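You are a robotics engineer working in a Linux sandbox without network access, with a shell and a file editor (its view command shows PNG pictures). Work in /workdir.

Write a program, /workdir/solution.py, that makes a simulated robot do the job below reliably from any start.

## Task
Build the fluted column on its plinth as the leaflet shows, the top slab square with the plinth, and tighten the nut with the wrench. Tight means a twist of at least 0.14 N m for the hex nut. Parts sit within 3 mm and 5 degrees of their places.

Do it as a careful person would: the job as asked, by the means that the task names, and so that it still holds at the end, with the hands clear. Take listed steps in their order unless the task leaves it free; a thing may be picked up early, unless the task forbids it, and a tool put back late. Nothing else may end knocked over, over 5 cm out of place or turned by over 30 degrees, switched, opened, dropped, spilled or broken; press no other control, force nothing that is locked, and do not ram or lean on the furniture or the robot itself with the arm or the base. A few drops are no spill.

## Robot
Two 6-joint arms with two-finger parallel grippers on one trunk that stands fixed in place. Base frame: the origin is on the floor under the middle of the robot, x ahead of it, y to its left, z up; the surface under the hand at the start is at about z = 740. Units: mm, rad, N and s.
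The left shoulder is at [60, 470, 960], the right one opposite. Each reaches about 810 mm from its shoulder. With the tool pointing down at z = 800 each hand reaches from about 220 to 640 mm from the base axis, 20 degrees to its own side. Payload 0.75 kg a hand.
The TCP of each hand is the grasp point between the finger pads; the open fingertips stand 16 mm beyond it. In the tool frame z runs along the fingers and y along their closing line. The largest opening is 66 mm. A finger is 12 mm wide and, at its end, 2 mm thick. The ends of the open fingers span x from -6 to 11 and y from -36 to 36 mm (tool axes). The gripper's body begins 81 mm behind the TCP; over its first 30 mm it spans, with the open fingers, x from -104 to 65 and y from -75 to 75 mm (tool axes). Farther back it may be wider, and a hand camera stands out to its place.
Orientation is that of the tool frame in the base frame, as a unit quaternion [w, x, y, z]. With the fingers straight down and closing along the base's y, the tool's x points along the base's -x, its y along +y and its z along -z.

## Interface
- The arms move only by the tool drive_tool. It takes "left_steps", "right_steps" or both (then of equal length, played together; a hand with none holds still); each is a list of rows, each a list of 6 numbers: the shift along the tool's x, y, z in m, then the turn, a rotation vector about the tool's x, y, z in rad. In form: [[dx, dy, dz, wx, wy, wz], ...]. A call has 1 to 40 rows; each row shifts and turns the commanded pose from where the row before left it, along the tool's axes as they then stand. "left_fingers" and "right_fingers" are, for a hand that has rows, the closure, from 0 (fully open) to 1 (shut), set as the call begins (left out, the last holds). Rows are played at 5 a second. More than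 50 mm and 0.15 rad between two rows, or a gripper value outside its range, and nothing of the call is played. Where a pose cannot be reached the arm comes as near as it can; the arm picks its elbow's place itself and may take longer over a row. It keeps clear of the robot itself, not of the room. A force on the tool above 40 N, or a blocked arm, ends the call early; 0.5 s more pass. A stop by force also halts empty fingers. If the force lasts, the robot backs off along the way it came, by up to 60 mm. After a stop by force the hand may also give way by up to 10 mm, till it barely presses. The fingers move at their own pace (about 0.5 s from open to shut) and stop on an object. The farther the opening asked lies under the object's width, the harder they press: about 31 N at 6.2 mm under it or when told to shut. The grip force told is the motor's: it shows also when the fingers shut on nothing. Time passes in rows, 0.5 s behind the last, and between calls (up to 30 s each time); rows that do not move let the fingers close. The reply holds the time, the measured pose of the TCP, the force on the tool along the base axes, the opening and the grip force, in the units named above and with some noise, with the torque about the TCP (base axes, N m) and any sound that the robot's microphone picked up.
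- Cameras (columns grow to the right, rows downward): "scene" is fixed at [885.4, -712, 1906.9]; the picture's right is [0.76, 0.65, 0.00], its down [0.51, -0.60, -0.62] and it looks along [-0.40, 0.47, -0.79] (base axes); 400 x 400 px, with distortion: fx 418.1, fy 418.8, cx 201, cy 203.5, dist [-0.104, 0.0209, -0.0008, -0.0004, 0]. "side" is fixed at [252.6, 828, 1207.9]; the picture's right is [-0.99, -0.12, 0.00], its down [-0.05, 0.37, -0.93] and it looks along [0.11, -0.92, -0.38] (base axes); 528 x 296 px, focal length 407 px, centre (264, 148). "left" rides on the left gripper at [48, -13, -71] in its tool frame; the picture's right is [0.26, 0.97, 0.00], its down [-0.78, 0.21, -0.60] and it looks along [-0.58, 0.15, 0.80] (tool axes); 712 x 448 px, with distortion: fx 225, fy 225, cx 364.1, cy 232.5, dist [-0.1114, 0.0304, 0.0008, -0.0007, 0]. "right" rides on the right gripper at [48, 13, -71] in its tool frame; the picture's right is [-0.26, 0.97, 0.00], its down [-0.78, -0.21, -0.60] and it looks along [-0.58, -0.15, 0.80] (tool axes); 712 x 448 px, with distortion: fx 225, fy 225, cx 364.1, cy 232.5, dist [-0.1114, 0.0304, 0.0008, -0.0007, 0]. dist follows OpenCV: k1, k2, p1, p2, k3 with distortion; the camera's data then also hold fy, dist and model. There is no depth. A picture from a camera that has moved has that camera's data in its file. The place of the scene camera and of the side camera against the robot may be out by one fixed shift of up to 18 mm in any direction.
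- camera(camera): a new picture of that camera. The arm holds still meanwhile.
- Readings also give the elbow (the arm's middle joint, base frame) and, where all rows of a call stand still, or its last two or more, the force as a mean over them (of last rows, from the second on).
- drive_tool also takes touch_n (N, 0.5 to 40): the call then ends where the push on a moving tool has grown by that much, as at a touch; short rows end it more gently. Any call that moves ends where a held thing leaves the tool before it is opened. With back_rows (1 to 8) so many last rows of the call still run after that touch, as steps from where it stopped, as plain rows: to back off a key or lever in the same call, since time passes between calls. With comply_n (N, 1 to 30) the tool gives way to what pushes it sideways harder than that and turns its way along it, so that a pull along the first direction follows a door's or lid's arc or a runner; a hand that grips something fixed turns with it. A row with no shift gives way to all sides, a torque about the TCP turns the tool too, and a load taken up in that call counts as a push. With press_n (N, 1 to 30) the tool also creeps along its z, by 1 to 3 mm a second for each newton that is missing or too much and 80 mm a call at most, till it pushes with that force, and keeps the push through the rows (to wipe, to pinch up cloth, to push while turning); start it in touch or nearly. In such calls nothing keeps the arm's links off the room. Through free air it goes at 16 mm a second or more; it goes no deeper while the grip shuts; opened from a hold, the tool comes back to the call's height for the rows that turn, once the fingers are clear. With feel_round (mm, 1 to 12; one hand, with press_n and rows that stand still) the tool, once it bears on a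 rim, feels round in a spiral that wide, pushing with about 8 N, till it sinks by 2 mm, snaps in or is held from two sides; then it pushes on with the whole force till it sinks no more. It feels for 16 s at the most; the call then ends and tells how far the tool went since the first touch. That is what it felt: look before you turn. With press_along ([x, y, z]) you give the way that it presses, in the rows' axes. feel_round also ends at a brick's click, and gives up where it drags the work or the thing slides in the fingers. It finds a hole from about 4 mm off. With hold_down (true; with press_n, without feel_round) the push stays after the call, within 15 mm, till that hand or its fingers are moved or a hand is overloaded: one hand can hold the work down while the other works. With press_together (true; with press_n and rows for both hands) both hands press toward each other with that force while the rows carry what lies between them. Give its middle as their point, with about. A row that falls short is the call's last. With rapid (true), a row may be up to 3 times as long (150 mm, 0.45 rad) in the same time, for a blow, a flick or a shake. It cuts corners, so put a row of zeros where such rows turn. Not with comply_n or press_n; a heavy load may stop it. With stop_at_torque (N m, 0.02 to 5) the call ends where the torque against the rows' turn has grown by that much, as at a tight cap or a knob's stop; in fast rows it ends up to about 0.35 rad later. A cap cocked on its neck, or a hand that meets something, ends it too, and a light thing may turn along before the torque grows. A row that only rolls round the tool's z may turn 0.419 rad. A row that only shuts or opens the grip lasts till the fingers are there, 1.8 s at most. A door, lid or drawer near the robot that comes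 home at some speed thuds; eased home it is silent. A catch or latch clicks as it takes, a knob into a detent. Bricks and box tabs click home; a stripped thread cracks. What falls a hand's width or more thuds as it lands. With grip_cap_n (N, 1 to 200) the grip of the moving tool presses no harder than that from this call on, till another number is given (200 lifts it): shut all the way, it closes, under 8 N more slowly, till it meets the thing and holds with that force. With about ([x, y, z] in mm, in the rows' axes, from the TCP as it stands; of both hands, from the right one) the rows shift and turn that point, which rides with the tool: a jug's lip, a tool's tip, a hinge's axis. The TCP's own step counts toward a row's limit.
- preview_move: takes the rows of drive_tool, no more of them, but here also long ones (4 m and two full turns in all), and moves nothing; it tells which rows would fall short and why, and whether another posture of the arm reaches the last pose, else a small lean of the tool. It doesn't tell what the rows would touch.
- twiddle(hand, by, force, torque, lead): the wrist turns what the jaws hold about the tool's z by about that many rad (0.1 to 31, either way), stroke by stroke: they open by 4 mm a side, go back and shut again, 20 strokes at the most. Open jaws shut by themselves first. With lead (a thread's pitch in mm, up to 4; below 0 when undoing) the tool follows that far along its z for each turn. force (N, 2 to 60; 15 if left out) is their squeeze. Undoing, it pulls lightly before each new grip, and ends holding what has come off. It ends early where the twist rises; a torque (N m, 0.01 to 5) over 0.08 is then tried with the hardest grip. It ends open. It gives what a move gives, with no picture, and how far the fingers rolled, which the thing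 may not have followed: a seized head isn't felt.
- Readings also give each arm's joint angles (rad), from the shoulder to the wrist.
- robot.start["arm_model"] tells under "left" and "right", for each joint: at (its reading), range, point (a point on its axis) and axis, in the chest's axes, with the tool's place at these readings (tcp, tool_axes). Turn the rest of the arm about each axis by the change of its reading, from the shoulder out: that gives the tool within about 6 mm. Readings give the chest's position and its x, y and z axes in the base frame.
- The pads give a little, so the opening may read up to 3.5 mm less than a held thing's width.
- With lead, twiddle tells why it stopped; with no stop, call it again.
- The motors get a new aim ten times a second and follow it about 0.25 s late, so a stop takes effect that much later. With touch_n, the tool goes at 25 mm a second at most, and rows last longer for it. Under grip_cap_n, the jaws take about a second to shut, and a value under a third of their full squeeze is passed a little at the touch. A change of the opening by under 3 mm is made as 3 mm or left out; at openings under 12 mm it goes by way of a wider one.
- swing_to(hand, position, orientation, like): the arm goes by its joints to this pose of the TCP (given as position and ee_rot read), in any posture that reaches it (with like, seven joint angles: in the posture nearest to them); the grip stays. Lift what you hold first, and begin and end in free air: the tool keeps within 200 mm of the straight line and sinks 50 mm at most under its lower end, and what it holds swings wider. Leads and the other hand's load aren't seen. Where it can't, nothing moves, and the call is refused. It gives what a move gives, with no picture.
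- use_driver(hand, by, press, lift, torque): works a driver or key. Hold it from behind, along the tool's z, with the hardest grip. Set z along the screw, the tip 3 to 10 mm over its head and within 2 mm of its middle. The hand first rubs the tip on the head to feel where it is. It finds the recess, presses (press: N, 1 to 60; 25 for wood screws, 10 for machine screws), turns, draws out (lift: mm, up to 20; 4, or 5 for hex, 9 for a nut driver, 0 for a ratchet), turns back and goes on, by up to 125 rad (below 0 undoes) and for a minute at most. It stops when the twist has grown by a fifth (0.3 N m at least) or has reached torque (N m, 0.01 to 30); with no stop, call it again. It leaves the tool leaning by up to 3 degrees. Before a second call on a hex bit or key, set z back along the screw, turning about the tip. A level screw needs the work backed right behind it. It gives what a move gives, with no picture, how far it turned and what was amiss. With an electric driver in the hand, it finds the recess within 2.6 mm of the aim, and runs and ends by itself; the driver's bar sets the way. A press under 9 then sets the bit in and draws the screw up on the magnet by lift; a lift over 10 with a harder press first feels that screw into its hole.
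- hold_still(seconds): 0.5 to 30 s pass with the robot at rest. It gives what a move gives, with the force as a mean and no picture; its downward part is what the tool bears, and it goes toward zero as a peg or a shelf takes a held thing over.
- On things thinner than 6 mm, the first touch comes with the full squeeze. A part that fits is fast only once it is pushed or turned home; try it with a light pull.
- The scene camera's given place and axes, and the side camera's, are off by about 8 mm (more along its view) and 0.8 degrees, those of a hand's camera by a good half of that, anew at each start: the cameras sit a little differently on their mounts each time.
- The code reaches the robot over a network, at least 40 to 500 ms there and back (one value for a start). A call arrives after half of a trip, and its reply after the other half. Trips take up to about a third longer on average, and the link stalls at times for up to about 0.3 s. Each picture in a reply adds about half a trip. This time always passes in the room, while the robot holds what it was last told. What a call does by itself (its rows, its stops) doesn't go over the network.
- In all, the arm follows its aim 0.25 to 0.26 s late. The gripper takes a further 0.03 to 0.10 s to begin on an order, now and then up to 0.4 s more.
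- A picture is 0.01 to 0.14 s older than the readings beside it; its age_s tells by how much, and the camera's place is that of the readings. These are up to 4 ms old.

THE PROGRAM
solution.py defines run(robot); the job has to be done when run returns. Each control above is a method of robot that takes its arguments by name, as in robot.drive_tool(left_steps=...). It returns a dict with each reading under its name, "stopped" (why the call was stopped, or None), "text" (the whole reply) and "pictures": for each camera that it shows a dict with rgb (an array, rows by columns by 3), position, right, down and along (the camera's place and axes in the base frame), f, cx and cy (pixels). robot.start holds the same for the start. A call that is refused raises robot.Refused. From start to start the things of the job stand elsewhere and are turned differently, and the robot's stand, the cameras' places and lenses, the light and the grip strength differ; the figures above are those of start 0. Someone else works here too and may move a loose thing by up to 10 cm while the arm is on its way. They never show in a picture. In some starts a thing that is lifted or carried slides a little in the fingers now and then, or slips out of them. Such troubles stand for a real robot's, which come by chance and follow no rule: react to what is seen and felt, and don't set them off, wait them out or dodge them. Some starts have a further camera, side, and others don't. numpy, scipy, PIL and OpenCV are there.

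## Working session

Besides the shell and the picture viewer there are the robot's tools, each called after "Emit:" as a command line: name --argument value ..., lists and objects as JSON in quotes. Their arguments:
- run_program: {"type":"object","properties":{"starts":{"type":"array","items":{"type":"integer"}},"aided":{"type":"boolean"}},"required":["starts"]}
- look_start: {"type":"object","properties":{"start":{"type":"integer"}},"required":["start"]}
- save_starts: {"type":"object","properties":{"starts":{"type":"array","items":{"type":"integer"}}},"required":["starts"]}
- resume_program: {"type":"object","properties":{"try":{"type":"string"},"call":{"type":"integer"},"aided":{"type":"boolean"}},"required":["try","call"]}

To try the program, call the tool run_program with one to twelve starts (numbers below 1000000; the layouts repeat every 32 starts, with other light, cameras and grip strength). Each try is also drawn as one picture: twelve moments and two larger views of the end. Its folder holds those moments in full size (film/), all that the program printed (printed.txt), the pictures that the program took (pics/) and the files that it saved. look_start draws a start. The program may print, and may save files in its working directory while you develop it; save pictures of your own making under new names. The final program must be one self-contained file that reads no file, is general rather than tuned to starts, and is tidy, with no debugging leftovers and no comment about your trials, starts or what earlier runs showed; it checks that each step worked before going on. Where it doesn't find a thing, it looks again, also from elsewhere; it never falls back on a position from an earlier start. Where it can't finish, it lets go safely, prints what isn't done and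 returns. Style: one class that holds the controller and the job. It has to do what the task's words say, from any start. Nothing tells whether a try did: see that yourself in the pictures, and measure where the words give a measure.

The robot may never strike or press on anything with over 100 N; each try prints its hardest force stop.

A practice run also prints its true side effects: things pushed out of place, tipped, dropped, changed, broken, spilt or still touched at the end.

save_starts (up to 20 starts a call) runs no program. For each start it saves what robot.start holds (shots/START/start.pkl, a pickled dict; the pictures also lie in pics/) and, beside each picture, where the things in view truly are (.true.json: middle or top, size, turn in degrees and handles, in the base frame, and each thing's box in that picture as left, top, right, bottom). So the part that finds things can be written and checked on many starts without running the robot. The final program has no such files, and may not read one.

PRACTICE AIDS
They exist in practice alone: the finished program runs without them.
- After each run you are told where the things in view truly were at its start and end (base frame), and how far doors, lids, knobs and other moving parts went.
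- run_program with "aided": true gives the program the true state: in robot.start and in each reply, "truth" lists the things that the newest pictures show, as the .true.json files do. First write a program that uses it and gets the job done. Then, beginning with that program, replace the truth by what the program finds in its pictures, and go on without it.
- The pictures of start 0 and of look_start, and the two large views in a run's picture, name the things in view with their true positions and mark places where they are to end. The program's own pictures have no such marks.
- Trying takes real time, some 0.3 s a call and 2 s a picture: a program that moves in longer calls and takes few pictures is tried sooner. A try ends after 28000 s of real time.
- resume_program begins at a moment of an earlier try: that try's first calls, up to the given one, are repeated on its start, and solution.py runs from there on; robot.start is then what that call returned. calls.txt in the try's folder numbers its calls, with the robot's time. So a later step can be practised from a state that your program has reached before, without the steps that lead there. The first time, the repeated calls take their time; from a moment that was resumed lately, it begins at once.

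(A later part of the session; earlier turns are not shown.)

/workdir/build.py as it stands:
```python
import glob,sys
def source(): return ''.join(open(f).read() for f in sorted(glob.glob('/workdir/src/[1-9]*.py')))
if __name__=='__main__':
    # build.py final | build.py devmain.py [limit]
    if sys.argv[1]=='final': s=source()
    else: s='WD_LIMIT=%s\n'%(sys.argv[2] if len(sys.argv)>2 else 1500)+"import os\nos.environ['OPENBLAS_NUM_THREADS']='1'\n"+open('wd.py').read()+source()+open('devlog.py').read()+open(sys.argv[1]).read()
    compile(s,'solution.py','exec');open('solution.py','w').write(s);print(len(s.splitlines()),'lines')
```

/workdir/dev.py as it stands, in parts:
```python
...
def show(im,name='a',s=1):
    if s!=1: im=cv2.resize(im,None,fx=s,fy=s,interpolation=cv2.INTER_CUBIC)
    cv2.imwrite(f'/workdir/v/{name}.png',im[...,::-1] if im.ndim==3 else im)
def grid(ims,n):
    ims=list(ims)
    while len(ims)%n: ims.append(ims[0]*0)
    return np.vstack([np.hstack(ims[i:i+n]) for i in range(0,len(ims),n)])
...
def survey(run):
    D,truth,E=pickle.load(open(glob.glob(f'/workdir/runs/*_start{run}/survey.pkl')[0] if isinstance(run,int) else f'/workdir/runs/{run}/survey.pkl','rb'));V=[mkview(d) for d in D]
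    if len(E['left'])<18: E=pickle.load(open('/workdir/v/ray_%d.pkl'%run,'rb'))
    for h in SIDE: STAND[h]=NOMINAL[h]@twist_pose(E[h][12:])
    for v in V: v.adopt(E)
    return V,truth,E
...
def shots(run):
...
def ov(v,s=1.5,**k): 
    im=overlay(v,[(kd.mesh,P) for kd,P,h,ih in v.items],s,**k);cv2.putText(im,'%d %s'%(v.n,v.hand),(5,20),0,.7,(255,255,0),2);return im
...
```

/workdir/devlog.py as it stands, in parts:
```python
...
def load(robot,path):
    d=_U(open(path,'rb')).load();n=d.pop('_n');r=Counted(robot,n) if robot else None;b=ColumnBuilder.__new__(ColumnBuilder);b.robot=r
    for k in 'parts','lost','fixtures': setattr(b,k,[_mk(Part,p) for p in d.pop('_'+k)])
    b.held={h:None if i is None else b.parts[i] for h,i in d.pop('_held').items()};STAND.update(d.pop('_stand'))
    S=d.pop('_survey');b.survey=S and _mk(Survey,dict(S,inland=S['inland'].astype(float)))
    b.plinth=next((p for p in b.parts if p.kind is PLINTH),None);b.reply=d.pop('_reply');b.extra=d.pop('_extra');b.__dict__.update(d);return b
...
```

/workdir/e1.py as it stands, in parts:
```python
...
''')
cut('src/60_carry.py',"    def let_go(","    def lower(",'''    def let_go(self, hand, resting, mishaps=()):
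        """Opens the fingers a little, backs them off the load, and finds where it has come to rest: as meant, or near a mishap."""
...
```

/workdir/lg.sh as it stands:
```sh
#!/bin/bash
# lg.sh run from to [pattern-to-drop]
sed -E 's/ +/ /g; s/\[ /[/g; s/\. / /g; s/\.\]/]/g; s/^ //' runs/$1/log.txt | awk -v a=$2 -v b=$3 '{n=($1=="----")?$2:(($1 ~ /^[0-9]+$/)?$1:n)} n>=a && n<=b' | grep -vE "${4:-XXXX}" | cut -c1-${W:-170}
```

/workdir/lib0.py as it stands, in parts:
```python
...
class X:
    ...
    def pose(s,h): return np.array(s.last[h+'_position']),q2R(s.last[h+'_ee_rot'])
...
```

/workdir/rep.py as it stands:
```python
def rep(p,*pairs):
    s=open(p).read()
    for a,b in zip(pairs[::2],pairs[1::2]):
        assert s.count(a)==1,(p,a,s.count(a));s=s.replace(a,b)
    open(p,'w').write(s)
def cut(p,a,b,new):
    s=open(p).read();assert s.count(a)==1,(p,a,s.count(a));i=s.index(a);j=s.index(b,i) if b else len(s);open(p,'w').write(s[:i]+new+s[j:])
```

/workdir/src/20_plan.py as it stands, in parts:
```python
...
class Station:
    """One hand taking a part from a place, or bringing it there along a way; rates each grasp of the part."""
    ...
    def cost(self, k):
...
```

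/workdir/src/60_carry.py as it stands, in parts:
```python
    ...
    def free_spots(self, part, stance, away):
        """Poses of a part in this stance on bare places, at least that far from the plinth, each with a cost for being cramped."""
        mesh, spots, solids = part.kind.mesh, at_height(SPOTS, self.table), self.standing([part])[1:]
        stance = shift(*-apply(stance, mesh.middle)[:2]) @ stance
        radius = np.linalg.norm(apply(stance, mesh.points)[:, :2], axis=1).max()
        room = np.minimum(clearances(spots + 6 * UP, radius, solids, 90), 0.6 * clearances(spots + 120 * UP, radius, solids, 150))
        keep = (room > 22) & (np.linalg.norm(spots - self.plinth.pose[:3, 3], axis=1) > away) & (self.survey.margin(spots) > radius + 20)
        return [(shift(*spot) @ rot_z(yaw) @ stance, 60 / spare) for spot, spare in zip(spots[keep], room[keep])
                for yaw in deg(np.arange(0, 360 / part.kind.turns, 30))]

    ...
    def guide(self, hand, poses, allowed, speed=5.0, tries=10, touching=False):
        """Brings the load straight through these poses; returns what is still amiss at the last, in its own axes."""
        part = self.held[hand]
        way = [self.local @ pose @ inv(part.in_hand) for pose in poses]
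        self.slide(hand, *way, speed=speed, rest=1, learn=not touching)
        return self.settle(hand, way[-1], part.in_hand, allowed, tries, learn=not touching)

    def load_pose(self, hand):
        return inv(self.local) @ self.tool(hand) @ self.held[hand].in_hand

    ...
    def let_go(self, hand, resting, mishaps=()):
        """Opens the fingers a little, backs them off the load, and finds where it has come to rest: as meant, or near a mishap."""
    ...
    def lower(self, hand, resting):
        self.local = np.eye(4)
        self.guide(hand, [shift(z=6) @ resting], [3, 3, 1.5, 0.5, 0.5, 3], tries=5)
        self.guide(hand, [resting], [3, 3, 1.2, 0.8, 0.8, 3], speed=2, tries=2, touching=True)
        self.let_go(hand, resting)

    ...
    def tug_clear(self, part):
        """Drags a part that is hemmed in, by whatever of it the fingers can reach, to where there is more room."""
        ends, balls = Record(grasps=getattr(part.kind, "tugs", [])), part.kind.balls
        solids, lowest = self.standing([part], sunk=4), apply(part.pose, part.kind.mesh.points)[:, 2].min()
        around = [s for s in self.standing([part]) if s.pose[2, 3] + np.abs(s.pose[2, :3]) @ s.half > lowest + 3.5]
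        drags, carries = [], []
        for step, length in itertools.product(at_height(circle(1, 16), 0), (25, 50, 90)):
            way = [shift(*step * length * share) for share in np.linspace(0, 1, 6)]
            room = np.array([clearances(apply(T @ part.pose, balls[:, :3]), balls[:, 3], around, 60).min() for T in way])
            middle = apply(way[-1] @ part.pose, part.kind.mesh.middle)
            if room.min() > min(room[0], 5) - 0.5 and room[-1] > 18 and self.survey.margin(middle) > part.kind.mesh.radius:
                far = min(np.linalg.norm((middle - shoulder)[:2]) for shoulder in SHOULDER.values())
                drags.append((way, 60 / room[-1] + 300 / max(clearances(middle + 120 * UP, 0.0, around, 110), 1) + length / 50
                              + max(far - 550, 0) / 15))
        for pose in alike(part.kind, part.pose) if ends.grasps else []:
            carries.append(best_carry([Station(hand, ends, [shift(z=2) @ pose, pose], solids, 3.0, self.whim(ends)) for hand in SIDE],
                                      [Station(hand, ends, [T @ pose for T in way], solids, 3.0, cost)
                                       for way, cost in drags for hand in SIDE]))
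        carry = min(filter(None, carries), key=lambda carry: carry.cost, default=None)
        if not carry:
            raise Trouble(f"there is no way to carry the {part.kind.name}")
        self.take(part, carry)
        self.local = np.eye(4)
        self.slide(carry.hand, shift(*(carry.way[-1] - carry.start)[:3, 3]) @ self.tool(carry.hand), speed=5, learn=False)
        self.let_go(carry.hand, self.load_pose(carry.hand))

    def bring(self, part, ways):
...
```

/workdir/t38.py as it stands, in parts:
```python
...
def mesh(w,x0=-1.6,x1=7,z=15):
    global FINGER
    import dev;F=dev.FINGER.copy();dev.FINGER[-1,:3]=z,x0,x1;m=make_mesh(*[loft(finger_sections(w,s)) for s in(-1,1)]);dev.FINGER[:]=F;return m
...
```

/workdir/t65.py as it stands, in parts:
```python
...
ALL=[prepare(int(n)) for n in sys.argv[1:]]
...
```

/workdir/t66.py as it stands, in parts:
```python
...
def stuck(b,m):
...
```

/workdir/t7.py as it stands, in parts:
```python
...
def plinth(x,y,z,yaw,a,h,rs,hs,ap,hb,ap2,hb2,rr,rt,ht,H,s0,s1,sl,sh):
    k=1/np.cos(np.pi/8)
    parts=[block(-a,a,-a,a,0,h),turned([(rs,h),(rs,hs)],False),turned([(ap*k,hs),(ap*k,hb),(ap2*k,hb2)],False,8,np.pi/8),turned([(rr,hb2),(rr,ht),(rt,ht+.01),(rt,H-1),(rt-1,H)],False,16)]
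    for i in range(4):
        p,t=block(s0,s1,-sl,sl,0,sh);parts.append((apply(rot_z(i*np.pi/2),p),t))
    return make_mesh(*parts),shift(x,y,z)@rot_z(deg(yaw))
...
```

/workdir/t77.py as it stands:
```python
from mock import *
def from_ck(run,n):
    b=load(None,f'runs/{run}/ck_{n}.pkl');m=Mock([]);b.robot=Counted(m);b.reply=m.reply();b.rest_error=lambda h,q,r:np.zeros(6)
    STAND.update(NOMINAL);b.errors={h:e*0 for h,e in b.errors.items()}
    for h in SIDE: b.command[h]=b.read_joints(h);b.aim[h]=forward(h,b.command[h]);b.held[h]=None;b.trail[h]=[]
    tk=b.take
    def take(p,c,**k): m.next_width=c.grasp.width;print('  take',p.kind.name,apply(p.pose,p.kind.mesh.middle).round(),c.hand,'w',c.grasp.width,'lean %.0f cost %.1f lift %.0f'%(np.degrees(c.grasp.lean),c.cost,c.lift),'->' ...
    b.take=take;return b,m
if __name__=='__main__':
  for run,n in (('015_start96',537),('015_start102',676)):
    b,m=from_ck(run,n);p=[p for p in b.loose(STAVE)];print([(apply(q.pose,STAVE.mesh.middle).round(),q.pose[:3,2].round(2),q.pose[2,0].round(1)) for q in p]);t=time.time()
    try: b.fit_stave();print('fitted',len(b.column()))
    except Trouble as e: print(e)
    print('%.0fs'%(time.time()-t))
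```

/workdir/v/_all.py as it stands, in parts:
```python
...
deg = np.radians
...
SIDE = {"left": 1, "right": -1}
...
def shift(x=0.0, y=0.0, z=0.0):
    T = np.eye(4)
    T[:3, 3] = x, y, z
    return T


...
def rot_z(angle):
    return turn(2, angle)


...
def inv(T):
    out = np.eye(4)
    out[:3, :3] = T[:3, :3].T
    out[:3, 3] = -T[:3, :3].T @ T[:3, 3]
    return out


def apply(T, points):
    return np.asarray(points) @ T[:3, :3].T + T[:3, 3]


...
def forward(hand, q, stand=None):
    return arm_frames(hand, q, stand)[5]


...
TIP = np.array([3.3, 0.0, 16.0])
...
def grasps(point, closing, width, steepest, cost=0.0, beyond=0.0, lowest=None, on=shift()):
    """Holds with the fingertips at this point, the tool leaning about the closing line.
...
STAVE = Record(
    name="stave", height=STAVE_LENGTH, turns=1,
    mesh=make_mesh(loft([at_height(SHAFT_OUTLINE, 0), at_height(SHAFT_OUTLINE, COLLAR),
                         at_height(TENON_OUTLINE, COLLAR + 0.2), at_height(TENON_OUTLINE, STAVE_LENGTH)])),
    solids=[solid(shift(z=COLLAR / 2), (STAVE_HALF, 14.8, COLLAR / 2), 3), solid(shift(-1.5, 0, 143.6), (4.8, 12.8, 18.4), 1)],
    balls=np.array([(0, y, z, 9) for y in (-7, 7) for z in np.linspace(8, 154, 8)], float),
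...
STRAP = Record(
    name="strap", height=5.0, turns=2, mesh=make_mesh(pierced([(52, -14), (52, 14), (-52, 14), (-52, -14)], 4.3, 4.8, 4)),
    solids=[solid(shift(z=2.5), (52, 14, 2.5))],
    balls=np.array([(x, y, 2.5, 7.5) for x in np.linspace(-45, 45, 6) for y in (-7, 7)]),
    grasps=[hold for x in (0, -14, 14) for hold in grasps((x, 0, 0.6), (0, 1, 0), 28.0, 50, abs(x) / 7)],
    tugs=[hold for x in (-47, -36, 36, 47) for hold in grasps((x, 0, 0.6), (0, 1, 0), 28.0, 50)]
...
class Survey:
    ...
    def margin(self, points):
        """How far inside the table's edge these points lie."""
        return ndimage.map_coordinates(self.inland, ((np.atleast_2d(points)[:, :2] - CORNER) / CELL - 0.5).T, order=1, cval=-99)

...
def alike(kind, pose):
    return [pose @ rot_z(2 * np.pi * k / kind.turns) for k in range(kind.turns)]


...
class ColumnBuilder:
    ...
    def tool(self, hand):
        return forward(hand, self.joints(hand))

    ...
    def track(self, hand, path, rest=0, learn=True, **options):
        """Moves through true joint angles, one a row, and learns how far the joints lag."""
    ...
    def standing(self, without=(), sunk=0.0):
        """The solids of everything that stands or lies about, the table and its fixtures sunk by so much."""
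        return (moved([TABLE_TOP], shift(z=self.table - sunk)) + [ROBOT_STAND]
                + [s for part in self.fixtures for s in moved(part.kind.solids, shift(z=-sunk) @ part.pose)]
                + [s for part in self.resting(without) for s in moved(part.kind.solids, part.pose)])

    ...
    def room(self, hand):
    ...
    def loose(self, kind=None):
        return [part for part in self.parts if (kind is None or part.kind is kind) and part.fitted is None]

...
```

```bash
cd /workdir && head -5 t66.py | cut -c1-200; sed -i '1s/.*/import dev;exec(open("mock.py").read(),dev.__dict__);from dev import */' t77.py; python3 t77.py
```

```text
exec(open('t65.py').read().split("if __name__=='__main__':\n  for n,(b,m)")[0])
import builtins
def plan_view(b,part,s=0.62):
    im=np.full((int(1300*s),int(750*s),3),255,np.uint8);px=lambda p:np.round(np.c_[(p[:,0]-50),(650-p[:,1])]*s).astype(np.int32)
    cv2.fillConvexPoly(im,cv2.convexHull(px(at_height(place_of(np.argwhere(b.survey.inland>0)),0))),(225,240,235))
[(array([712.,  85., 746.]), array([0.93, 0.37, 0.  ]), np.float64(1.0))]
  take stave [712.  85. 746.] left w 51.0 lean -50 cost 30.6 lift 2 -> [628. 119. 746.]
  take stave [627. 117. 748.] left w 31.2 lean -30 cost 19.4 lift 25 -> [410. 480. 745.]
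  take stave [410. 480. 745.] left w 31.2 lean -30 cost 10.2 lift 25 -> [ 275. -150.  820.]
  take stave [ 275. -150.  820.] right w 9.6 lean -20 cost 4.0 lift 25 -> [440. -30. 851.]
fitted 10
25s
[(array([674., 222., 747.]), array([-0.14, -0.99, -0.  ]), np.float64(-1.0)), (array([531., 275., 769.]), array([ 1., -0.,  0.]), np.float64(1.0))]
  take stave [674. 222. 747.] left w 51.0 lean -50 cost 23.6 lift 2 -> [674. 272. 747.]
  take stave [675. 273. 749.] left w 51.0 lean -50 cost 20.7 lift 2 -> [666. 296. 749.]
  take stave [666. 297. 752.] left w 51.0 lean -40 cost 18.5 lift 2 -> [666. 322. 752.]
  take stave [668. 322. 756.] left w 51.0 lean 30 cost 16.3 lift 2 -> [634. 406. 756.]
  take stave [635. 406. 760.] left w 31.2 lean 10 cost 16.0 lift 25 -> [ 320. -150.  821.]
  take stave [ 320. -150.  821.] right w 9.6 lean -40 cost 5.6 lift 25 -> [517. -44. 859.]
fitted 9
44s
```

```bash
cd /workdir && python3 - <<'E'
from rep import *
rep('src/60_carry.py',"""        self.let_go(carry.hand, self.load_pose(carry.hand))
""","""        resting, tip = shift(z=-carry.lift) @ self.load_pose(carry.hand), shift(*apply(self.tool(carry.hand), TIP))
        self.let_go(carry.hand, resting, [tip @ rot_z(turn) @ inv(tip) @ resting for turn in deg([-40, -27, -13, 13, 27, 40])])
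""")
E
./lg.sh 015_start102 581 606 | cut -c1-150; cat > t78.py <<'E'
from t74 import *
V=[v for v in shots('015_start102') if 592<v.n<=606];print([v.n for v in V])
show(grid([ov(v,1) for v in V],2))
T=[t for t in pickle.load(open('runs/015_start102/track.pkl','rb')) if 592<t['n']<=606]
for t in T: print(t['n'],t['hand'],forward(t['hand'],t['q'])[:3,3].round(),np.degrees(t['q']).round(),t['w'],t['F'])
E
python3 t78.py; sed -n '/^def ov/,+4p' dev.py
```

```text
584 966s check stave score 0.75 n66 moved [-1.2 -0 0.3 -0 -0 -0.6]
586 968s check stave score 0.78 n139 moved [-0.4 0.2 1.5 -0 -0 -0.3]
592 977s take stave left w28.8 lean 40 cost 12.0 width 27.8 at [629 51 742]
599 995s gauge score 0.67 n148 doubt [0.6 0.3 0.4] moved [1.4 -0.1 2.6 0.1 -0.6 -0.3] local [0 0 0]
600 997s guide z5.8 calls 1 off [1.3 1.5 0.5 0.3 -0.3 -0.2] F[-0 3 1]
603 1001s guide z-0.2 calls 3 off [3.8 1.4 4.6 0.1 -0.8 0.2] F[-3 4 8]
~~ call 605 heard thud
Looking again, because the stave did not stay where it was put.
---- 606 1006s cpu 61 next: ['fit the stave'] (in doubt)
[596, 599, 606]
595 left [ 320. -137.  928.] [ 61.  44.  56.  27.  48. 137.] 27.8 [-5.6, 10.6, 0.0]
598 right [ 376. -209.  849.] [  18.   25.  115.   62.   59. -118.] 66.0 [0.8, -0.4, 2.8]
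600 left [ 320. -139.  911.] [ 61.  46.  57.  28.  45. 136.] 27.8 [-0.4, 3.4, 1.2]
601 left [ 320. -140.  909.] [ 61.  46.  57.  28.  45. 136.] 27.8 [1.1, 0.0, 4.5]
602 left [ 320. -141.  909.] [ 61.  46.  57.  28.  44. 136.] 27.8 [5.5, -7.5, 9.8]
603 left [ 321. -140.  909.] [ 61.  46.  57.  28.  45. 136.] 27.8 [-3.1, 4.0, 7.5]
604 left [ 321. -140.  909.] [ 61.  46.  57.  28.  45. 136.] 34.8 [0.0, -2.0, 0.6]
605 left [ 323. -114.  945.] [ 60.  38.  64.  29.  45. 134.] 34.8 [6.1, -11.2, -1.4]
def overlay(v,items,s=3,centre=None,r=None):
    """items: list of (mesh,pose)"""
    im=cv2.resize(v.rgb,None,fx=s,fy=s,interpolation=cv2.INTER_CUBIC)
    for m,T in items:
        e=visible_edges(v,m,T,2.5)
def ov(v,s=1.5,**k): 
    im=overlay(v,[(kd.mesh,P) for kd,P,h,ih in v.items],s,**k);cv2.putText(im,'%d %s'%(v.n,v.hand),(5,20),0,.7,(255,255,0),2);return im
def plot(x,y,c,xr,yr,title,gx=.25,gy=.25,W=560,H=330):
    im=np.full((H,W,3),255,np.uint8);X=lambda v:int((v-xr[0])/(xr[1]-xr[0])*W);Y=lambda v:int(H-(v-yr[0])/(yr[1]-yr[0])*H)
    for g in np.arange(-40,41): cv2.line(im,(0,Y(g*gy)),(W,Y(g*gy)),(0,0,0) if g==0 else (220,220,220),1);cv2.line(im,(X(g*gx),0),(X(g*gx),H),(0,0,0) if g==0 else (220,220,220),1)
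```

View /workdir/v/a.png

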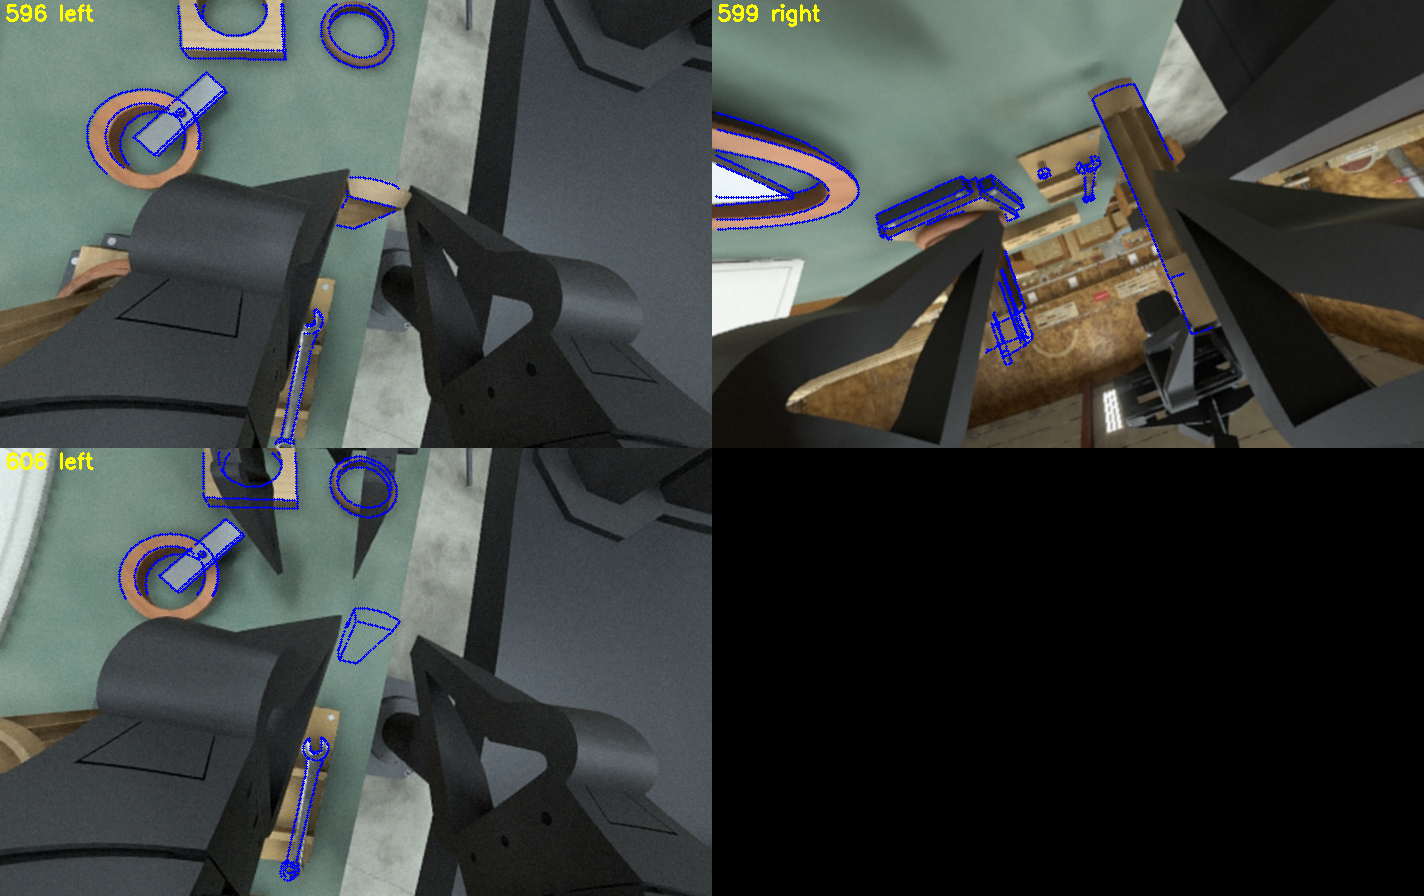

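```bash
cd /workdir && python3 - <<'E'
from rep import *
rep('src/60_carry.py',"self.guide(hand, [resting], [3, 3, 1.2, 0.8, 0.8, 3], speed=2, tries=2, touching=True)","self.guide(hand, [resting], [3, 3, 1.2, 0.8, 0.8, 3], speed=2, tries=0, touching=True)",
"""        keep = (room > 22) & (np.linalg.norm(spots - self.plinth.pose[:3, 3], axis=1) > away) & (self.survey.margin(spots) > radius + 20)
        return [(shift(*spot) @ rot_z(yaw) @ stance, 60 / spare) for spot, spare in zip(spots[keep], room[keep])
""","""        margin, height = self.survey.margin(spots), apply(stance, mesh.points)[:, 2].max()
        keep = (room > 22) & (np.linalg.norm(spots - self.plinth.pose[:3, 3], axis=1) > away) & (margin > radius + 20)
        return [(shift(*spot) @ rot_z(yaw) @ stance, cost) for spot, cost in zip(spots[keep], 60 / room[keep] + height / margin[keep])
""","each with a cost for being cramped.","each with a cost for being cramped or near the edge.")
E
./lg.sh 015_start96 244 257 | cut -c1-150; ./lg.sh 015_start102 218 224 | cut -c1-150; cat > t78.py <<'E'
from t74 import *
V=[v for v in shots('015_start96') if 243<v.n<=257]+[v for v in shots('015_start102') if 217<v.n<=223];print([v.n for v in V])
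show(grid([ov(v,1)[60:360,130:600] for v in V],3))
T=[t for t in pickle.load(open('runs/015_start96/track.pkl','rb')) if 245<t['n']<=257]
for t in T: print(t['n'],t['hand'],forward(t['hand'],t['q'])[:3,3].round(),np.degrees(t['q']).round(),t['w'],t['F'])
E
python3 t78.py
```

```text
249 400s check stave score 0.58 n140 moved [1 -0.2 0.6 0 -0 -2 ]
251 402s check stave score 0.41 n302 moved [2.3 0.7 0.6 -0 -0 0.2]
Looking again, because the stave is not between the fingers.
---- 257 410s cpu 30 next: ['fit the stave'] (in doubt)
---- 223 369s cpu 23 next: ['fit the stave'] (in doubt)
[249, 251, 223]
246 left [415.  35. 980.] [ 38.  47.  40.  38.  96. -96.] 22.6 [-10.7, 8.0, -2.2]
248 left [617. 228. 936.] [  9.  61.  27.  49.  92. -91.] 22.6 [-14.8, 2.4, -0.8]
250 left [613. 210. 921.] [ 11.  67.  19.  50.  94. -89.] 22.6 [-9.6, 1.5, 0.7]
252 left [612. 196. 906.] [ 12.  68.  19.  50.  92. -90.] 22.6 [2.6, -1.3, 2.0]
253 left [612. 196. 911.] [ 12.  67.  20.  50.  92. -90.] 22.6 [-1.8, 0.6, -2.8]
254 left [612. 196. 915.] [ 12.  66.  21.  49.  92. -90.] 22.6 [-2.6, 0.8, -2.0]
255 left [611. 197. 907.] [ 12.  66.  22.  49.  92. -90.] 22.6 [6.1, -0.8, 1.1]
256 left [612. 196. 916.] [ 12.  65.  23.  49.  91. -90.] 22.6 [0.0, 0.1, -4.5]
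257 left [613. 196. 932.] [ 12.  65.  20.  49.  92. -90.] 0.0 [8.9, -2.4, 0.5]
```

View /workdir/v/a.png

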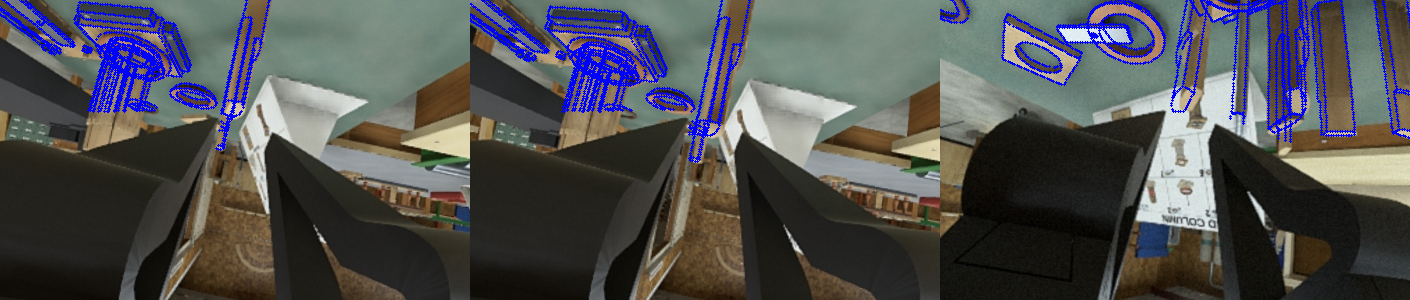

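```bash
cd /workdir && sed -n '/^def ease(/,/^$/p;/^def ease_along/,/^$/p;/^JOINT_LOW/,+3p' src/10_geom.py; cat > t79.py <<'E'
from dev import *
R=[]
for f in glob.glob('runs/015_*/track.pkl'):
    for t in pickle.load(open(f,'rb')):
        if t['aim'] is not None and t['rest']>=1: R.append((np.degrees(t['aim'][2]),np.linalg.norm(forward(t['hand'],t['q'])[:3,3]-forward(t['hand'],t['aim'])[:3,3]),np.degrees(t['commands'][-1][2]),np.degrees(np.abs(t['q']-t['aim'])[1:3].max())))
R=np.array(R)
for a,b in ((0,20),(20,24),(24,28),(28,32),(32,40),(40,60),(60,140)):
    k=(R[:,0]>=a)&(R[:,0]<b)
    if k.any(): print(a,b,k.sum(),np.percentile(R[k,1],[50,90,100]).round(1),np.percentile(R[k,3],[50,90,100]).round(1))
E
python3 t79.py
```

```text
JOINT_LOW = np.array([-3.054, -1.815, 0.035, -3.054, -1.833, -3.054])
JOINT_HIGH = np.array([3.054, 1.222, 3.107, 3.054, 2.199, 3.054])
JOINT_LEVERS = np.array([600.0, 550, 400, 220, 250, 110])
MOST_FOLDED = 3.2
def ease(Q):
    """How far (rad) the arm is from its limits, from being stretched or folded up, and from a straight wrist."""
    spare = np.minimum(Q - JOINT_LOW, JOINT_HIGH - Q).min(-1) - 0.05
    posture = np.minimum(np.minimum(Q[..., 2] - 0.36, MOST_FOLDED - Q[..., 2] + Q[..., 1]), Q[..., 4] - 0.17)
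    return np.nan_to_num(np.minimum(spare, posture), nan=-1.0)

def ease_along(Q):
    """The least ease along ways of joint angles (last but one axis); -1 where the wrist would have to jump."""
    jump = np.nan_to_num(np.abs(np.diff(Q, axis=-2))).max((-1, -2), initial=0)
    return np.where(jump > 0.9, -1.0, ease(Q).min(-1))
Traceback (most recent call last):
  File "/workdir/t79.py", line 5, in <module>
    if t['aim'] is not None and t['rest']>=1: R.append((np.degrees(t['aim'][2]),np.linalg.norm(forward(t['hand'],t['q'])[:3,3]-forward(t['hand'],t['aim'])[:3,3]),np.degrees(t['commands'][-1][2]),np.degrees(np.abs(t['q']-t['aim'])[1:3].max())))
                                                                                                                                                                             ~~~~~~~~~~~~~^^^^
IndexError: index -1 is out of bounds for axis 0 with size 0
```

```bash
cd /workdir && sed -i "s/and t\['rest'\]>=1:/and t['rest']>=1 and len(t['commands']):/" t79.py && python3 t79.py; cat > t80.py <<'E'
from dev import *
T=[t for t in pickle.load(open('runs/015_start96/track.pkl','rb')) if 247<t['n']<=257]
for t in T: print(t['n'],len(t['commands']),t['aim'] is not None and np.degrees(t['aim']).round(1),len(t['commands']) and np.degrees(t['commands'][-1]).round(1),np.degrees(t['q']).round(1))
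E
python3 t80.py
```

```text
0 20 3 [1.8 6.3 7.4] [0.2 0.7 0.8]
20 24 19 [2.8 5.1 6.6] [1.1 3.1 4.8]
24 28 10 [1.6 2.8 6.9] [0.7 1.8 2.6]
28 32 14 [1.5 2.6 4.1] [0.6 1.4 1.5]
32 40 126 [1.7 3.4 9.4] [0.5 1.4 2.9]
40 60 913 [ 1.8  3.8 12.3] [0.3 0.7 2.1]
60 140 2810 [ 1.5  3.  17.9] [0.2 0.5 1.4]
248 15 [  9.   61.4  26.   49.6  92.9 -91. ] [  8.8  61.   25.4  50.   92.3 -90.9] [  9.   61.   26.7  49.3  92.  -91.2]
250 5 [ 10.8  66.7  18.5  49.7  94.6 -89.4] [ 10.8  66.3  17.5  50.3  94.7 -89.2] [ 10.8  66.6  18.5  49.6  94.4 -89.5]
252 6 [ 12.   66.9  20.1  49.6  92.2 -89.9] [ 12.1  66.6  20.2  50.3  91.9 -90.1] [ 12.   67.7  19.4  49.9  92.4 -89.7]
253 1 [ 12.   67.1  19.7  49.6  92.4 -89.7] [ 12.1  63.6  20.   49.7  91.9 -90.1] [ 12.1  66.9  19.8  49.6  92.2 -89.6]
254 1 [ 12.1  66.9  20.1  49.6  92.2 -89.9] [ 12.1  63.6  20.4  49.7  91.9 -90.1] [ 12.1  65.8  21.3  49.5  91.6 -90.1]
255 1 [ 12.1  66.3  21.3  49.5  91.6 -90.1] [ 12.1  65.7  20.4  49.7  91.9 -90.1] [ 12.1  66.4  21.6  49.2  91.6 -90.3]
256 1 [ 12.1  66.1  21.6  49.2  91.6 -90.3] [ 12.1  62.6  20.4  49.7  91.9 -90.1] [ 12.1  65.   22.5  49.3  91.3 -90.4]
257 0 False 0 [ 12.1  64.6  20.3  49.5  92.2 -90.1]
```

```bash
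cd /workdir && sed -i 's/np.minimum(Q\[..., 2\] - 0.36, MOST_FOLDED/np.minimum(Q[..., 2] - 0.46, MOST_FOLDED/' src/10_geom.py && cat t65.py | cut -c1-220; sed -n '5,40p' t66.py | cut -c1-200 | tail -15
```

```text
"""dry run of the whole job on detected poses: t65.py starts"""
exec(open('t63.py').read().split("if __name__")[0])
def from_truth(n):
    STAND.update(NOMINAL);L=layout(n);m=Mock([]);b=ColumnBuilder(Counted(m));b.G=np.eye(4)
    for t in sorted(L,key=lambda t:t['name']!='column plinth'):
        if t['name'] in KIND: b.parts.append(Part(KIND[t['name']],truth_pose(t)))
    b.plinth=b.parts[0];b.plinth.fitted=P=b.plinth.pose;b.fixtures=fixtures_for(P,(P[0,3]+170,-230+P[1,3]*.5,0));b.survey=Survey.__new__(Survey)
    d=ground(0,1)[...,:2]-P[:2,3];b.survey.inland=np.min([d[...,0]+250,440-d[...,0],590-abs(ground(0,1)[...,1])],0)
    if b.missing(SPANNER): b.parts.append(Part(SPANNER,P@shift(-178,-24,17)@rot_z(deg(-76))))
    if b.missing(NUT): b.parts.append(Part(NUT,P@shift(-130,-30,5)))
    return b,m
def prepare(n):
    if n not in SURV: return from_truth(n)
    b,truth=restore(n);nut=b.loose(NUT)[0]
    if glob.glob(f'runs/*_start{n}/close.pkl'):
        f='v/nut_%d.pkl'%n
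        if not os.path.exists(f):
            W=close(n);b.look_round=lambda *a:W;b.inspect_nut(nut);pickle.dump(nut.pose,open(f,'wb'));del b.look_round
        nut.pose=pickle.load(open(f,'rb'))
    STAND.update(NOMINAL);m=Mock([]);b2=ColumnBuilder(Counted(m))
    for k in 'G table parts fixtures plinth survey'.split(): setattr(b2,k,getattr(b,k))
    return b2,m
ALL=[prepare(int(n)) for n in sys.argv[1:]]
exec('_fit=fit_pose'+open('mock.py').read().split('_fit=fit_pose')[1])
for k in('fit_pose','best_fit'): setattr(sys.modules['dev'],k,globals()[k])
def rig(b,m):
    b.rest_error=lambda h,q,r:np.zeros(6);b.log=[];tk=b.take;b.calibrated=True;b.in_doubt=False
    def take(p,c,**k): m.next_width=c.grasp.width;b.log.append('%s%s%s%+.0f(%.1f)'%({'stave':'','base ring':'BR','neck ring':'| NR','flared ring':'FR','top slab':'SL','strap':'ST','nut':'NU','spanner':'SP'}[p.kind.name],
    b.take=take;b.inspect_nut=lambda n:None;b.take_stock=lambda v:b.log.append('[stock]');b.tour=lambda **k:[]
    def down():
        nut=b.nut_on_rod();nut.pose=nut.fitted=b.on_plinth(STRAP_TOP)@rot_z(.7);p=b.plan_strokes(nut);b.log.append('sweep %.0f lean %.0f'%(np.degrees(p.sweep),np.degrees(p.grasp.lean)));b.snug=True
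    b.run_nut_down=down;b.twist_felt=lambda h:b.turned/deg(300)
    tug=b.tug_clear
    def tug_clear(p):
        tug(p)
        if p.kind is NUT: p.pose=levelled(NUT.mesh,shift(*p.pose[:3,3])@rot_z(heading(p.pose)),b.table+5)
    b.tug_clear=tug_clear
    sys.modules['dev'].print=lambda *a:b.log.append('[%s]'%a[0])
if __name__=='__main__':
  for n,(b,m) in zip(sys.argv[1:],ALL):
    rig(b,m);t0=time.process_time();sys.modules['dev'].MOST_SETBACKS=1;b.build()
    print(n,b.plinth.pose[:2,3].round(),' '.join(b.log),'calls',b.robot.n,'t %.0f cpu %.0f'%(m.t,time.process_time()-t0),flush=True)
        for k in range(25):
            if b.steps_left(): b.advance()
    except Trouble as e: return last['p'],last['w']
    return None,None
if __name__=='__main__':
  ims=[]
  for n,(b,m) in zip(sys.argv[1:],ALL):
    p,w=stuck(b,m);im=plan_view(b,p);cv2.putText(im,n,(5,20),0,.7,(0,0,0),2);ims.append(im)
    if p is None: continue
    print(n,p.kind.name,'at',p.pose[:3,3].round(),'x',p.pose[:3,0],'z',p.pose[:3,2],'dist',[int(np.linalg.norm((p.pose[:3,3]-SHOULDER[h])[:2])) for h in SIDE])
    for nm,S in (('take',b.takes(p)),('put',b.puts(p,w))):
        for h in SIDE:
            L=[(s.bound[k],s,k) for s in S if s.hand==h for k in np.nonzero(np.isfinite(s.bound))[0]];ok=[x for x in L if np.isfinite(x[1].cost(x[2]))]
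            print('   ',nm,h,'reach',len(L),'free',len(ok),sorted({(p.kind.grasps[k].width,round(np.degrees(p.kind.grasps[k].lean))) for _,s,k in ok})[:12],why(*min(L,key=lambda x:x[0])[1:]) if L and 
  show(grid(ims,4))
```

```bash
cd /workdir && (timeout 400 python3 t65.py 0 10 > v/d1.txt 2>&1 & timeout 400 python3 t65.py 4 38 > v/d2.txt 2>&1; wait); cat v/d1.txt v/d2.txt | cut -c1-600; python3 - <<'E'
import json,glob
for n in (4,7,9,10,12,14,15,16,18,21,22,29):
    for f in glob.glob(f'/workdir/shots/{n}/pics/*scene*.true.json'):
        print(n,[t['centre'] for t in json.load(open(f))['things'] if t['name']=='column plinth'],end='; ')
E
```

```text
0 [414.  -7.] BRr-30(4.8) lA-30(2.6) lA-30(2.6) lA-20(2.7) lA-20(2.7) rA-50(4.6) lA-40(5.5) lA-60(7.1) *lB-50(10.8) rA-20(2.8) | NRr-20(3.4) FRr-20(2.8) SLr-30(2.8) STl-50(3.0) NUr-20(6.5) sweep 120 lean -40 SPl-10(3.4) [Looking again, because the nut does not come tight.] [stock] SPl-10(5.0) [Looking again, because the nut does not come tight.] [Not done: tighten the nut.] calls 646 t 1240 cpu 18
10 [465.  40.] BRr-30(5.0) lA-30(2.5) lA+20(2.6) lA+20(2.7) lA-20(3.0) rA-40(4.7) lA-40(4.9) rA-50(5.8) *lM-30(11.8) rA-30(3.6) | NRr-40(3.9) FRr-40(3.4) SLr-40(3.3) STr-50(3.6) NUl-30(4.0) sweep 120 lean -40 SPl-10(3.7) [Looking again, because the nut does not come tight.] [stock] SPl-10(5.4) [Looking again, because the nut does not come tight.] [Not done: tighten the nut.] calls 646 t 1249 cpu 16
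4 [558. -64.] BRr-30(5.0) rA-30(2.9) rA-40(3.3) lA-50(3.8) lA-50(4.3) rA-50(5.7) lA-60(6.4) lA+60(9.0) *lK-50(21.7) rA-70(10.2) | NRr-30(4.0) FRr-30(3.6) SLr-40(4.2) STr-50(3.8) NUr-30(6.5) sweep 60 lean -40 SP*r-20(8.8) SPr-30(4.9) [Looking again, because the nut does not come tight.] [stock] SPr-20(5.8) [Looking again, because the nut does not come tight.] [Not done: tighten the nut, put the spanner back.] calls 648 t 1256 cpu 17
38 [517.  -9.] BRr-30(5.0) rK-60(9.6) lA-40(2.8) lA-40(3.2) lA-40(3.5) lA-30(4.4) lB-40(8.4) *lB-70(18.0) lA+60(9.1) *lB+40(14.7) rA-30(3.7) | NRr-40(3.9) ST*r-20(5.6) FRr-40(3.5) SLr-40(3.4) STr-50(3.6) NUr-40(5.2) sweep 60 lean -40 SPl-30(5.1) [Looking again, because the nut does not come tight.] [stock] SPl-30(5.3) [Looking again, because the nut does not come tight.] [Not done: tighten the nut.] calls 668 t 1274 cpu 20
4 [[565.0, -60.0, 845.0]]; 7 [[415.0, -10.0, 845.0]]; 9 [[465.0, 40.0, 845.0]]; 10 [[465.0, 40.0, 845.0]]; 12 [[415.0, 90.0, 845.0]]; 14 [[465.0, 40.0, 845.0]]; 15 [[465.0, -10.0, 845.0]]; 16 [[465.0, 40.0, 845.0]]; 18 [[465.0, 40.0, 845.0]]; 21 [[415.0, 90.0, 845.0]]; 22 [[515.0, 40.0, 845.0]]; 29 [[515.0, 40.0, 845.0]]; 
```

```bash
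cd /workdir && sed -i 's|b.twist_felt=lambda h:b.turned/deg(300)|b.twist_felt=lambda h:0.04+b.turned/deg(300)|' t65.py && timeout 550 python3 t66.py 75 11 27 2>&1 | cut -c1-420; python3 - <<'E'
import json,glob
for n in (11,27):
    L={}
    for f in glob.glob(f'/workdir/shots/{n}/pics/*.true.json'):
        for t in json.load(open(f))['things']: L[t['name'],tuple(t['centre'])]=t
    print(n,[(t['name'][:9],t['centre'],t['yaw'],t['tilt']) for t in L.values()])
E
```

```text
75 strap at [581. -41. 741.] x [-0.56  0.83  0.  ] z [ 0. -0.  1.] dist [730, 674]
    take left reach 4 free 0 [] bound 3.7 room -49.1 step 3 ball [   0.     20.   -128.     43.76] solid [486.  65. 831.] [ 6.3  14.8  62.65]
    take right reach 0 free 0 [] 
    put left reach 54 free 54 [(28.0, -50), (28.0, -40), (28.0, -30), (28.0, -20), (28.0, -10), (28.0, 10), (28.0, 20), (28.0, 30), (28.0, 40), (28.0, 50)] 
    put right reach 28 free 28 [(28.0, -50), (28.0, -40), (28.0, -30), (28.0, 30), (28.0, 40), (28.0, 50)] 
11 strap at [585. -41. 740.] x [-0.56  0.83  0.  ] z [0. 0. 1.] dist [732, 677]
    take left reach 4 free 0 [] bound 4.3 room -49.2 step 3 ball [   0.     20.   -128.     43.76] solid [490.  65. 831.] [ 6.3  14.8  62.65]
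    take right reach 0 free 0 [] 
    put left reach 52 free 52 [(28.0, -50), (28.0, -40), (28.0, -30), (28.0, -20), (28.0, -10), (28.0, 10), (28.0, 20), (28.0, 30), (28.0, 40), (28.0, 50)] 
    put right reach 28 free 28 [(28.0, -50), (28.0, -40), (28.0, -30), (28.0, 30), (28.0, 40), (28.0, 50)] 
27 strap at [587. 144. 740.] x [0.03 1.   0.  ] z [0. 0. 1.] dist [619, 809]
    take left reach 44 free 0 [] bound 2.7 room -9.0 step 1 ball [ 11.78 -30.4  -19.     8.67] solid [435. 180. 736.] [126.  61.  30.]
    take right reach 0 free 0 [] 
    put left reach 24 free 24 [(28.0, -50), (28.0, -40), (28.0, 40), (28.0, 50)] 
    put right reach 58 free 58 [(28.0, -50), (28.0, -40), (28.0, -30), (28.0, -20), (28.0, -10), (28.0, 10), (28.0, 20), (28.0, 30), (28.0, 40), (28.0, 50)] 
11 [('fluted st', [420.0, 427.0, 821.0], 44.0, 0), ('fluted st', [591.0, 97.0, 821.0], -55.0, 0), ('fluted st', [646.0, 360.0, 821.0], -107.0, 0), ('fluted st', [443.0, 164.0, 821.0], -61.0, 0), ('fluted st', [316.0, -112.0, 766.0], 63.0, 77), ('fluted st', [282.0, 233.0, 821.0], 151.0, 0), ('fluted st', [333.0, 379.0, 821.0], -55.0, 0), ('fluted st', [438.0, 137.0, 746.0], -179.0, 90), ('base ring', [296.0, -157.0, 750.0], 7.0, 0), ('thin neck', [308.0, -331.0, 745.0], -132.0, 0), ('flared ri', [467.0, -186.0, 748.0], -10.0, 0), ('square to', [494.0, -388.0, 747.0], 138.0, 0), ('steel str', [585.0, -41.0, 742.0], 124.0, 0), ('hex nut', [343.0, 6.0, 748.0], -95.0, 0), ('spanner', [295.0, 94.0, 759.0], -90.0, 2), ('column pl', [465.0, 40.0, 845.0], -90.0, 0)]
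27 [('fluted st', [419.0, 282.0, 821.0], -137.0, 0), ('fluted st', [297.0, 208.0, 821.0], -169.0, 0), ('fluted st', [483.0, 73.0, 821.0], -59.0, 0), ('fluted st', [502.0, 300.0, 821.0], 11.0, 0), ('fluted st', [343.0, 59.0, 826.0], -97.0, 0), ('fluted st', [537.0, 100.0, 821.0], 169.0, 0), ('fluted st', [482.0, -180.0, 821.0], 6.0, 0), ('fluted st', [634.0, 172.0, 821.0], 97.0, 0), ('base ring', [312.0, -209.0, 750.0], -72.0, 0), ('thin neck', [357.0, -423.0, 745.0], -172.0, 0), ('flared ri', [499.0, -327.0, 748.0], -5.0, 0), ('square to', [608.0, -486.0, 747.0], -17.0, 0), ('steel str', [587.0, 144.0, 742.0], 88.0, 0), ('hex nut', [337.0, -93.0, 748.0], -81.0, 0), ('spanner', [285.0, -10.0, 759.0], -90.0, 2), ('column pl', [465.0, -60.0, 845.0], -90.0, 0)]
```

View /workdir/v/a.png

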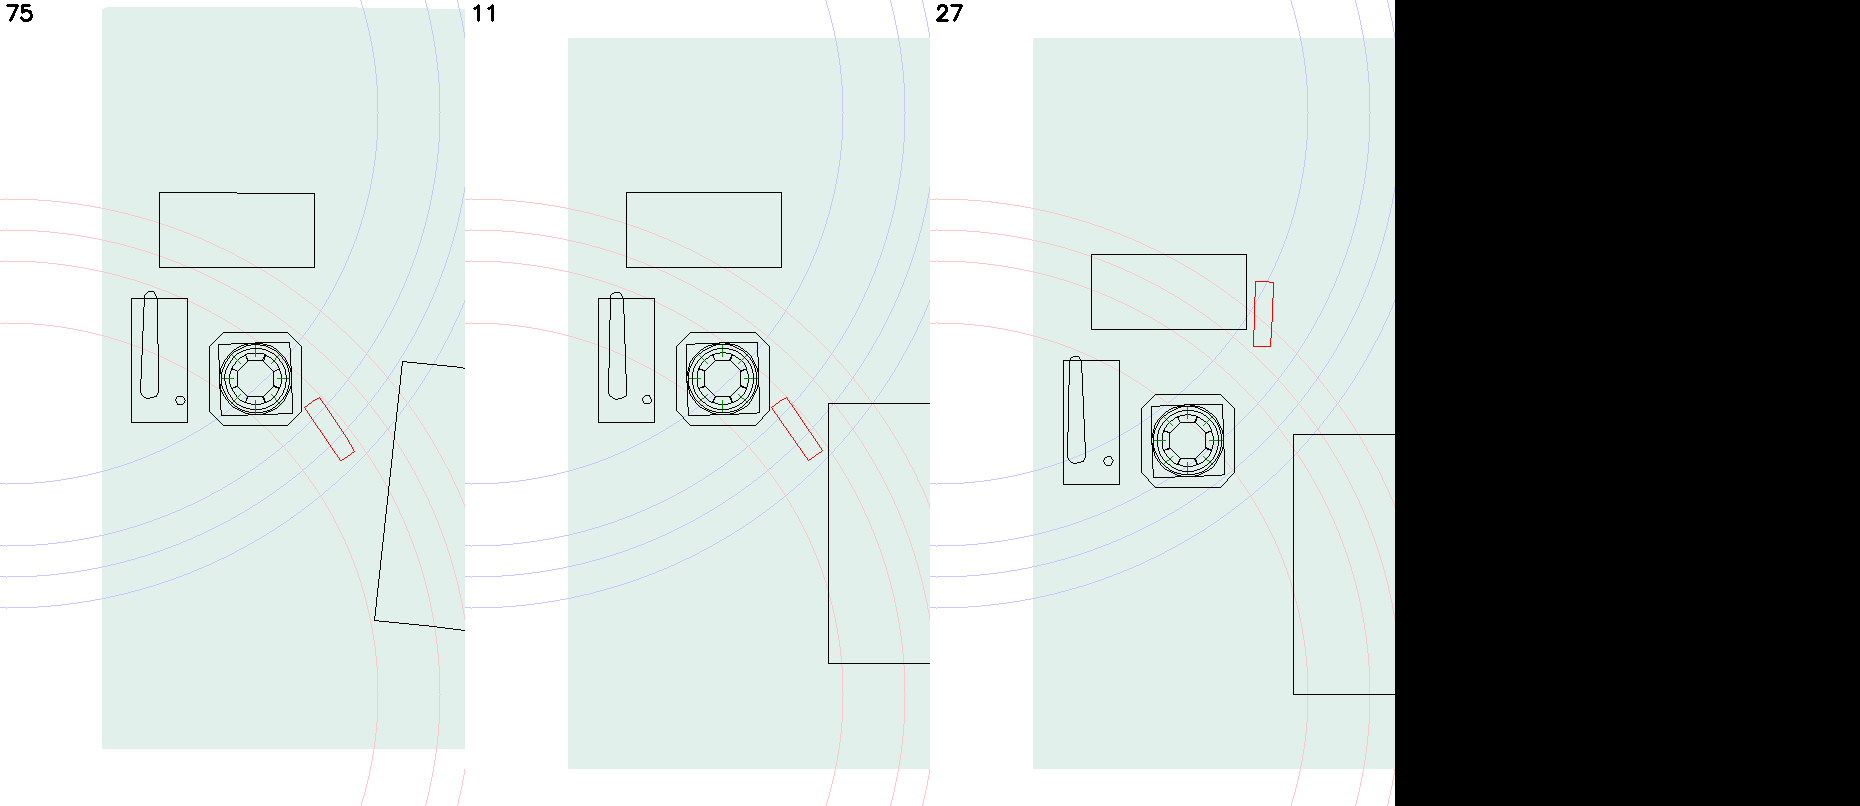

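```bash
cd /workdir && cat > t81.py <<'E'
exec(open('t66.py').read().split("if __name__=='__main__':\n  ims")[0])
for n,(b,m) in zip(sys.argv[1:],ALL):
    p=b.loose(STRAP)[0]
    for stage in (0,1):
        if stage: stuck(b,m)
        ends=Record(grasps=STRAP.tugs);solids=b.standing([p]+b.loose(STAVE),sunk=4)
        for h in SIDE:
            L=[(Station(h,ends,[shift(z=2)@T,T],solids,3.0)) for T in alike(STRAP,p.pose)]
            R=[(s.bound[k],s,k) for s in L for k in np.nonzero(np.isfinite(s.bound))[0]];ok=[x for x in R if np.isfinite(x[1].cost(x[2]))]
            print(n,stage,h,len(R),len(ok),[(ends.grasps[k].width,round(np.degrees(ends.grasps[k].lean)),round(s.cost(k),1)) for _,s,k in ok][:8])
            if not ok:
                for x in sorted(R,key=lambda x:x[0])[:3]: print('      ',ends.grasps[x[2]].width,round(np.degrees(ends.grasps[x[2]].lean)),why(*x[1:]))
E
timeout 550 python3 t81.py 75 27 2>&1 | sed -E 's/ +/ /g' | cut -c1-220
```

```text
75 0 left 24 0 []
 28.0 40 bound 2.0 room -23.9 step 2 ball [-11. 60. -93. 26.36] solid [461. 40. 845.] [ 4. 4. 105.]
 28.0 40 bound 2.0 room -23.9 step 2 ball [-11. 60. -93. 26.36] solid [461. 40. 845.] [ 4. 4. 105.]
 28.0 -40 bound 2.1 room -24.5 step 4 ball [-11. -60. -93. 26.36] solid [461. 40. 845.] [ 4. 4. 105.]
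75 0 right 0 0 []
75 1 left 24 0 []
 28.0 40 bound 2.0 room -49.9 step 1 ball [ 0. 20. -128. 43.76] solid [486. 65. 831.] [ 6.3 14.8 62.65]
 28.0 40 bound 2.0 room -49.9 step 1 ball [ 0. 20. -128. 43.76] solid [486. 65. 831.] [ 6.3 14.8 62.65]
 28.0 -40 bound 2.1 room -49.4 step 2 ball [ 0. -20. -128. 43.76] solid [486. 65. 831.] [ 6.3 14.8 62.65]
75 1 right 0 0 []
27 0 left 100 2 [(48.0, -20, np.float64(3.2)), (48.0, -20, np.float64(3.2))]
27 0 right 0 0 []
27 1 left 100 2 [(48.0, -20, np.float64(3.2)), (48.0, -20, np.float64(3.2))]
27 1 right 0 0 []
```

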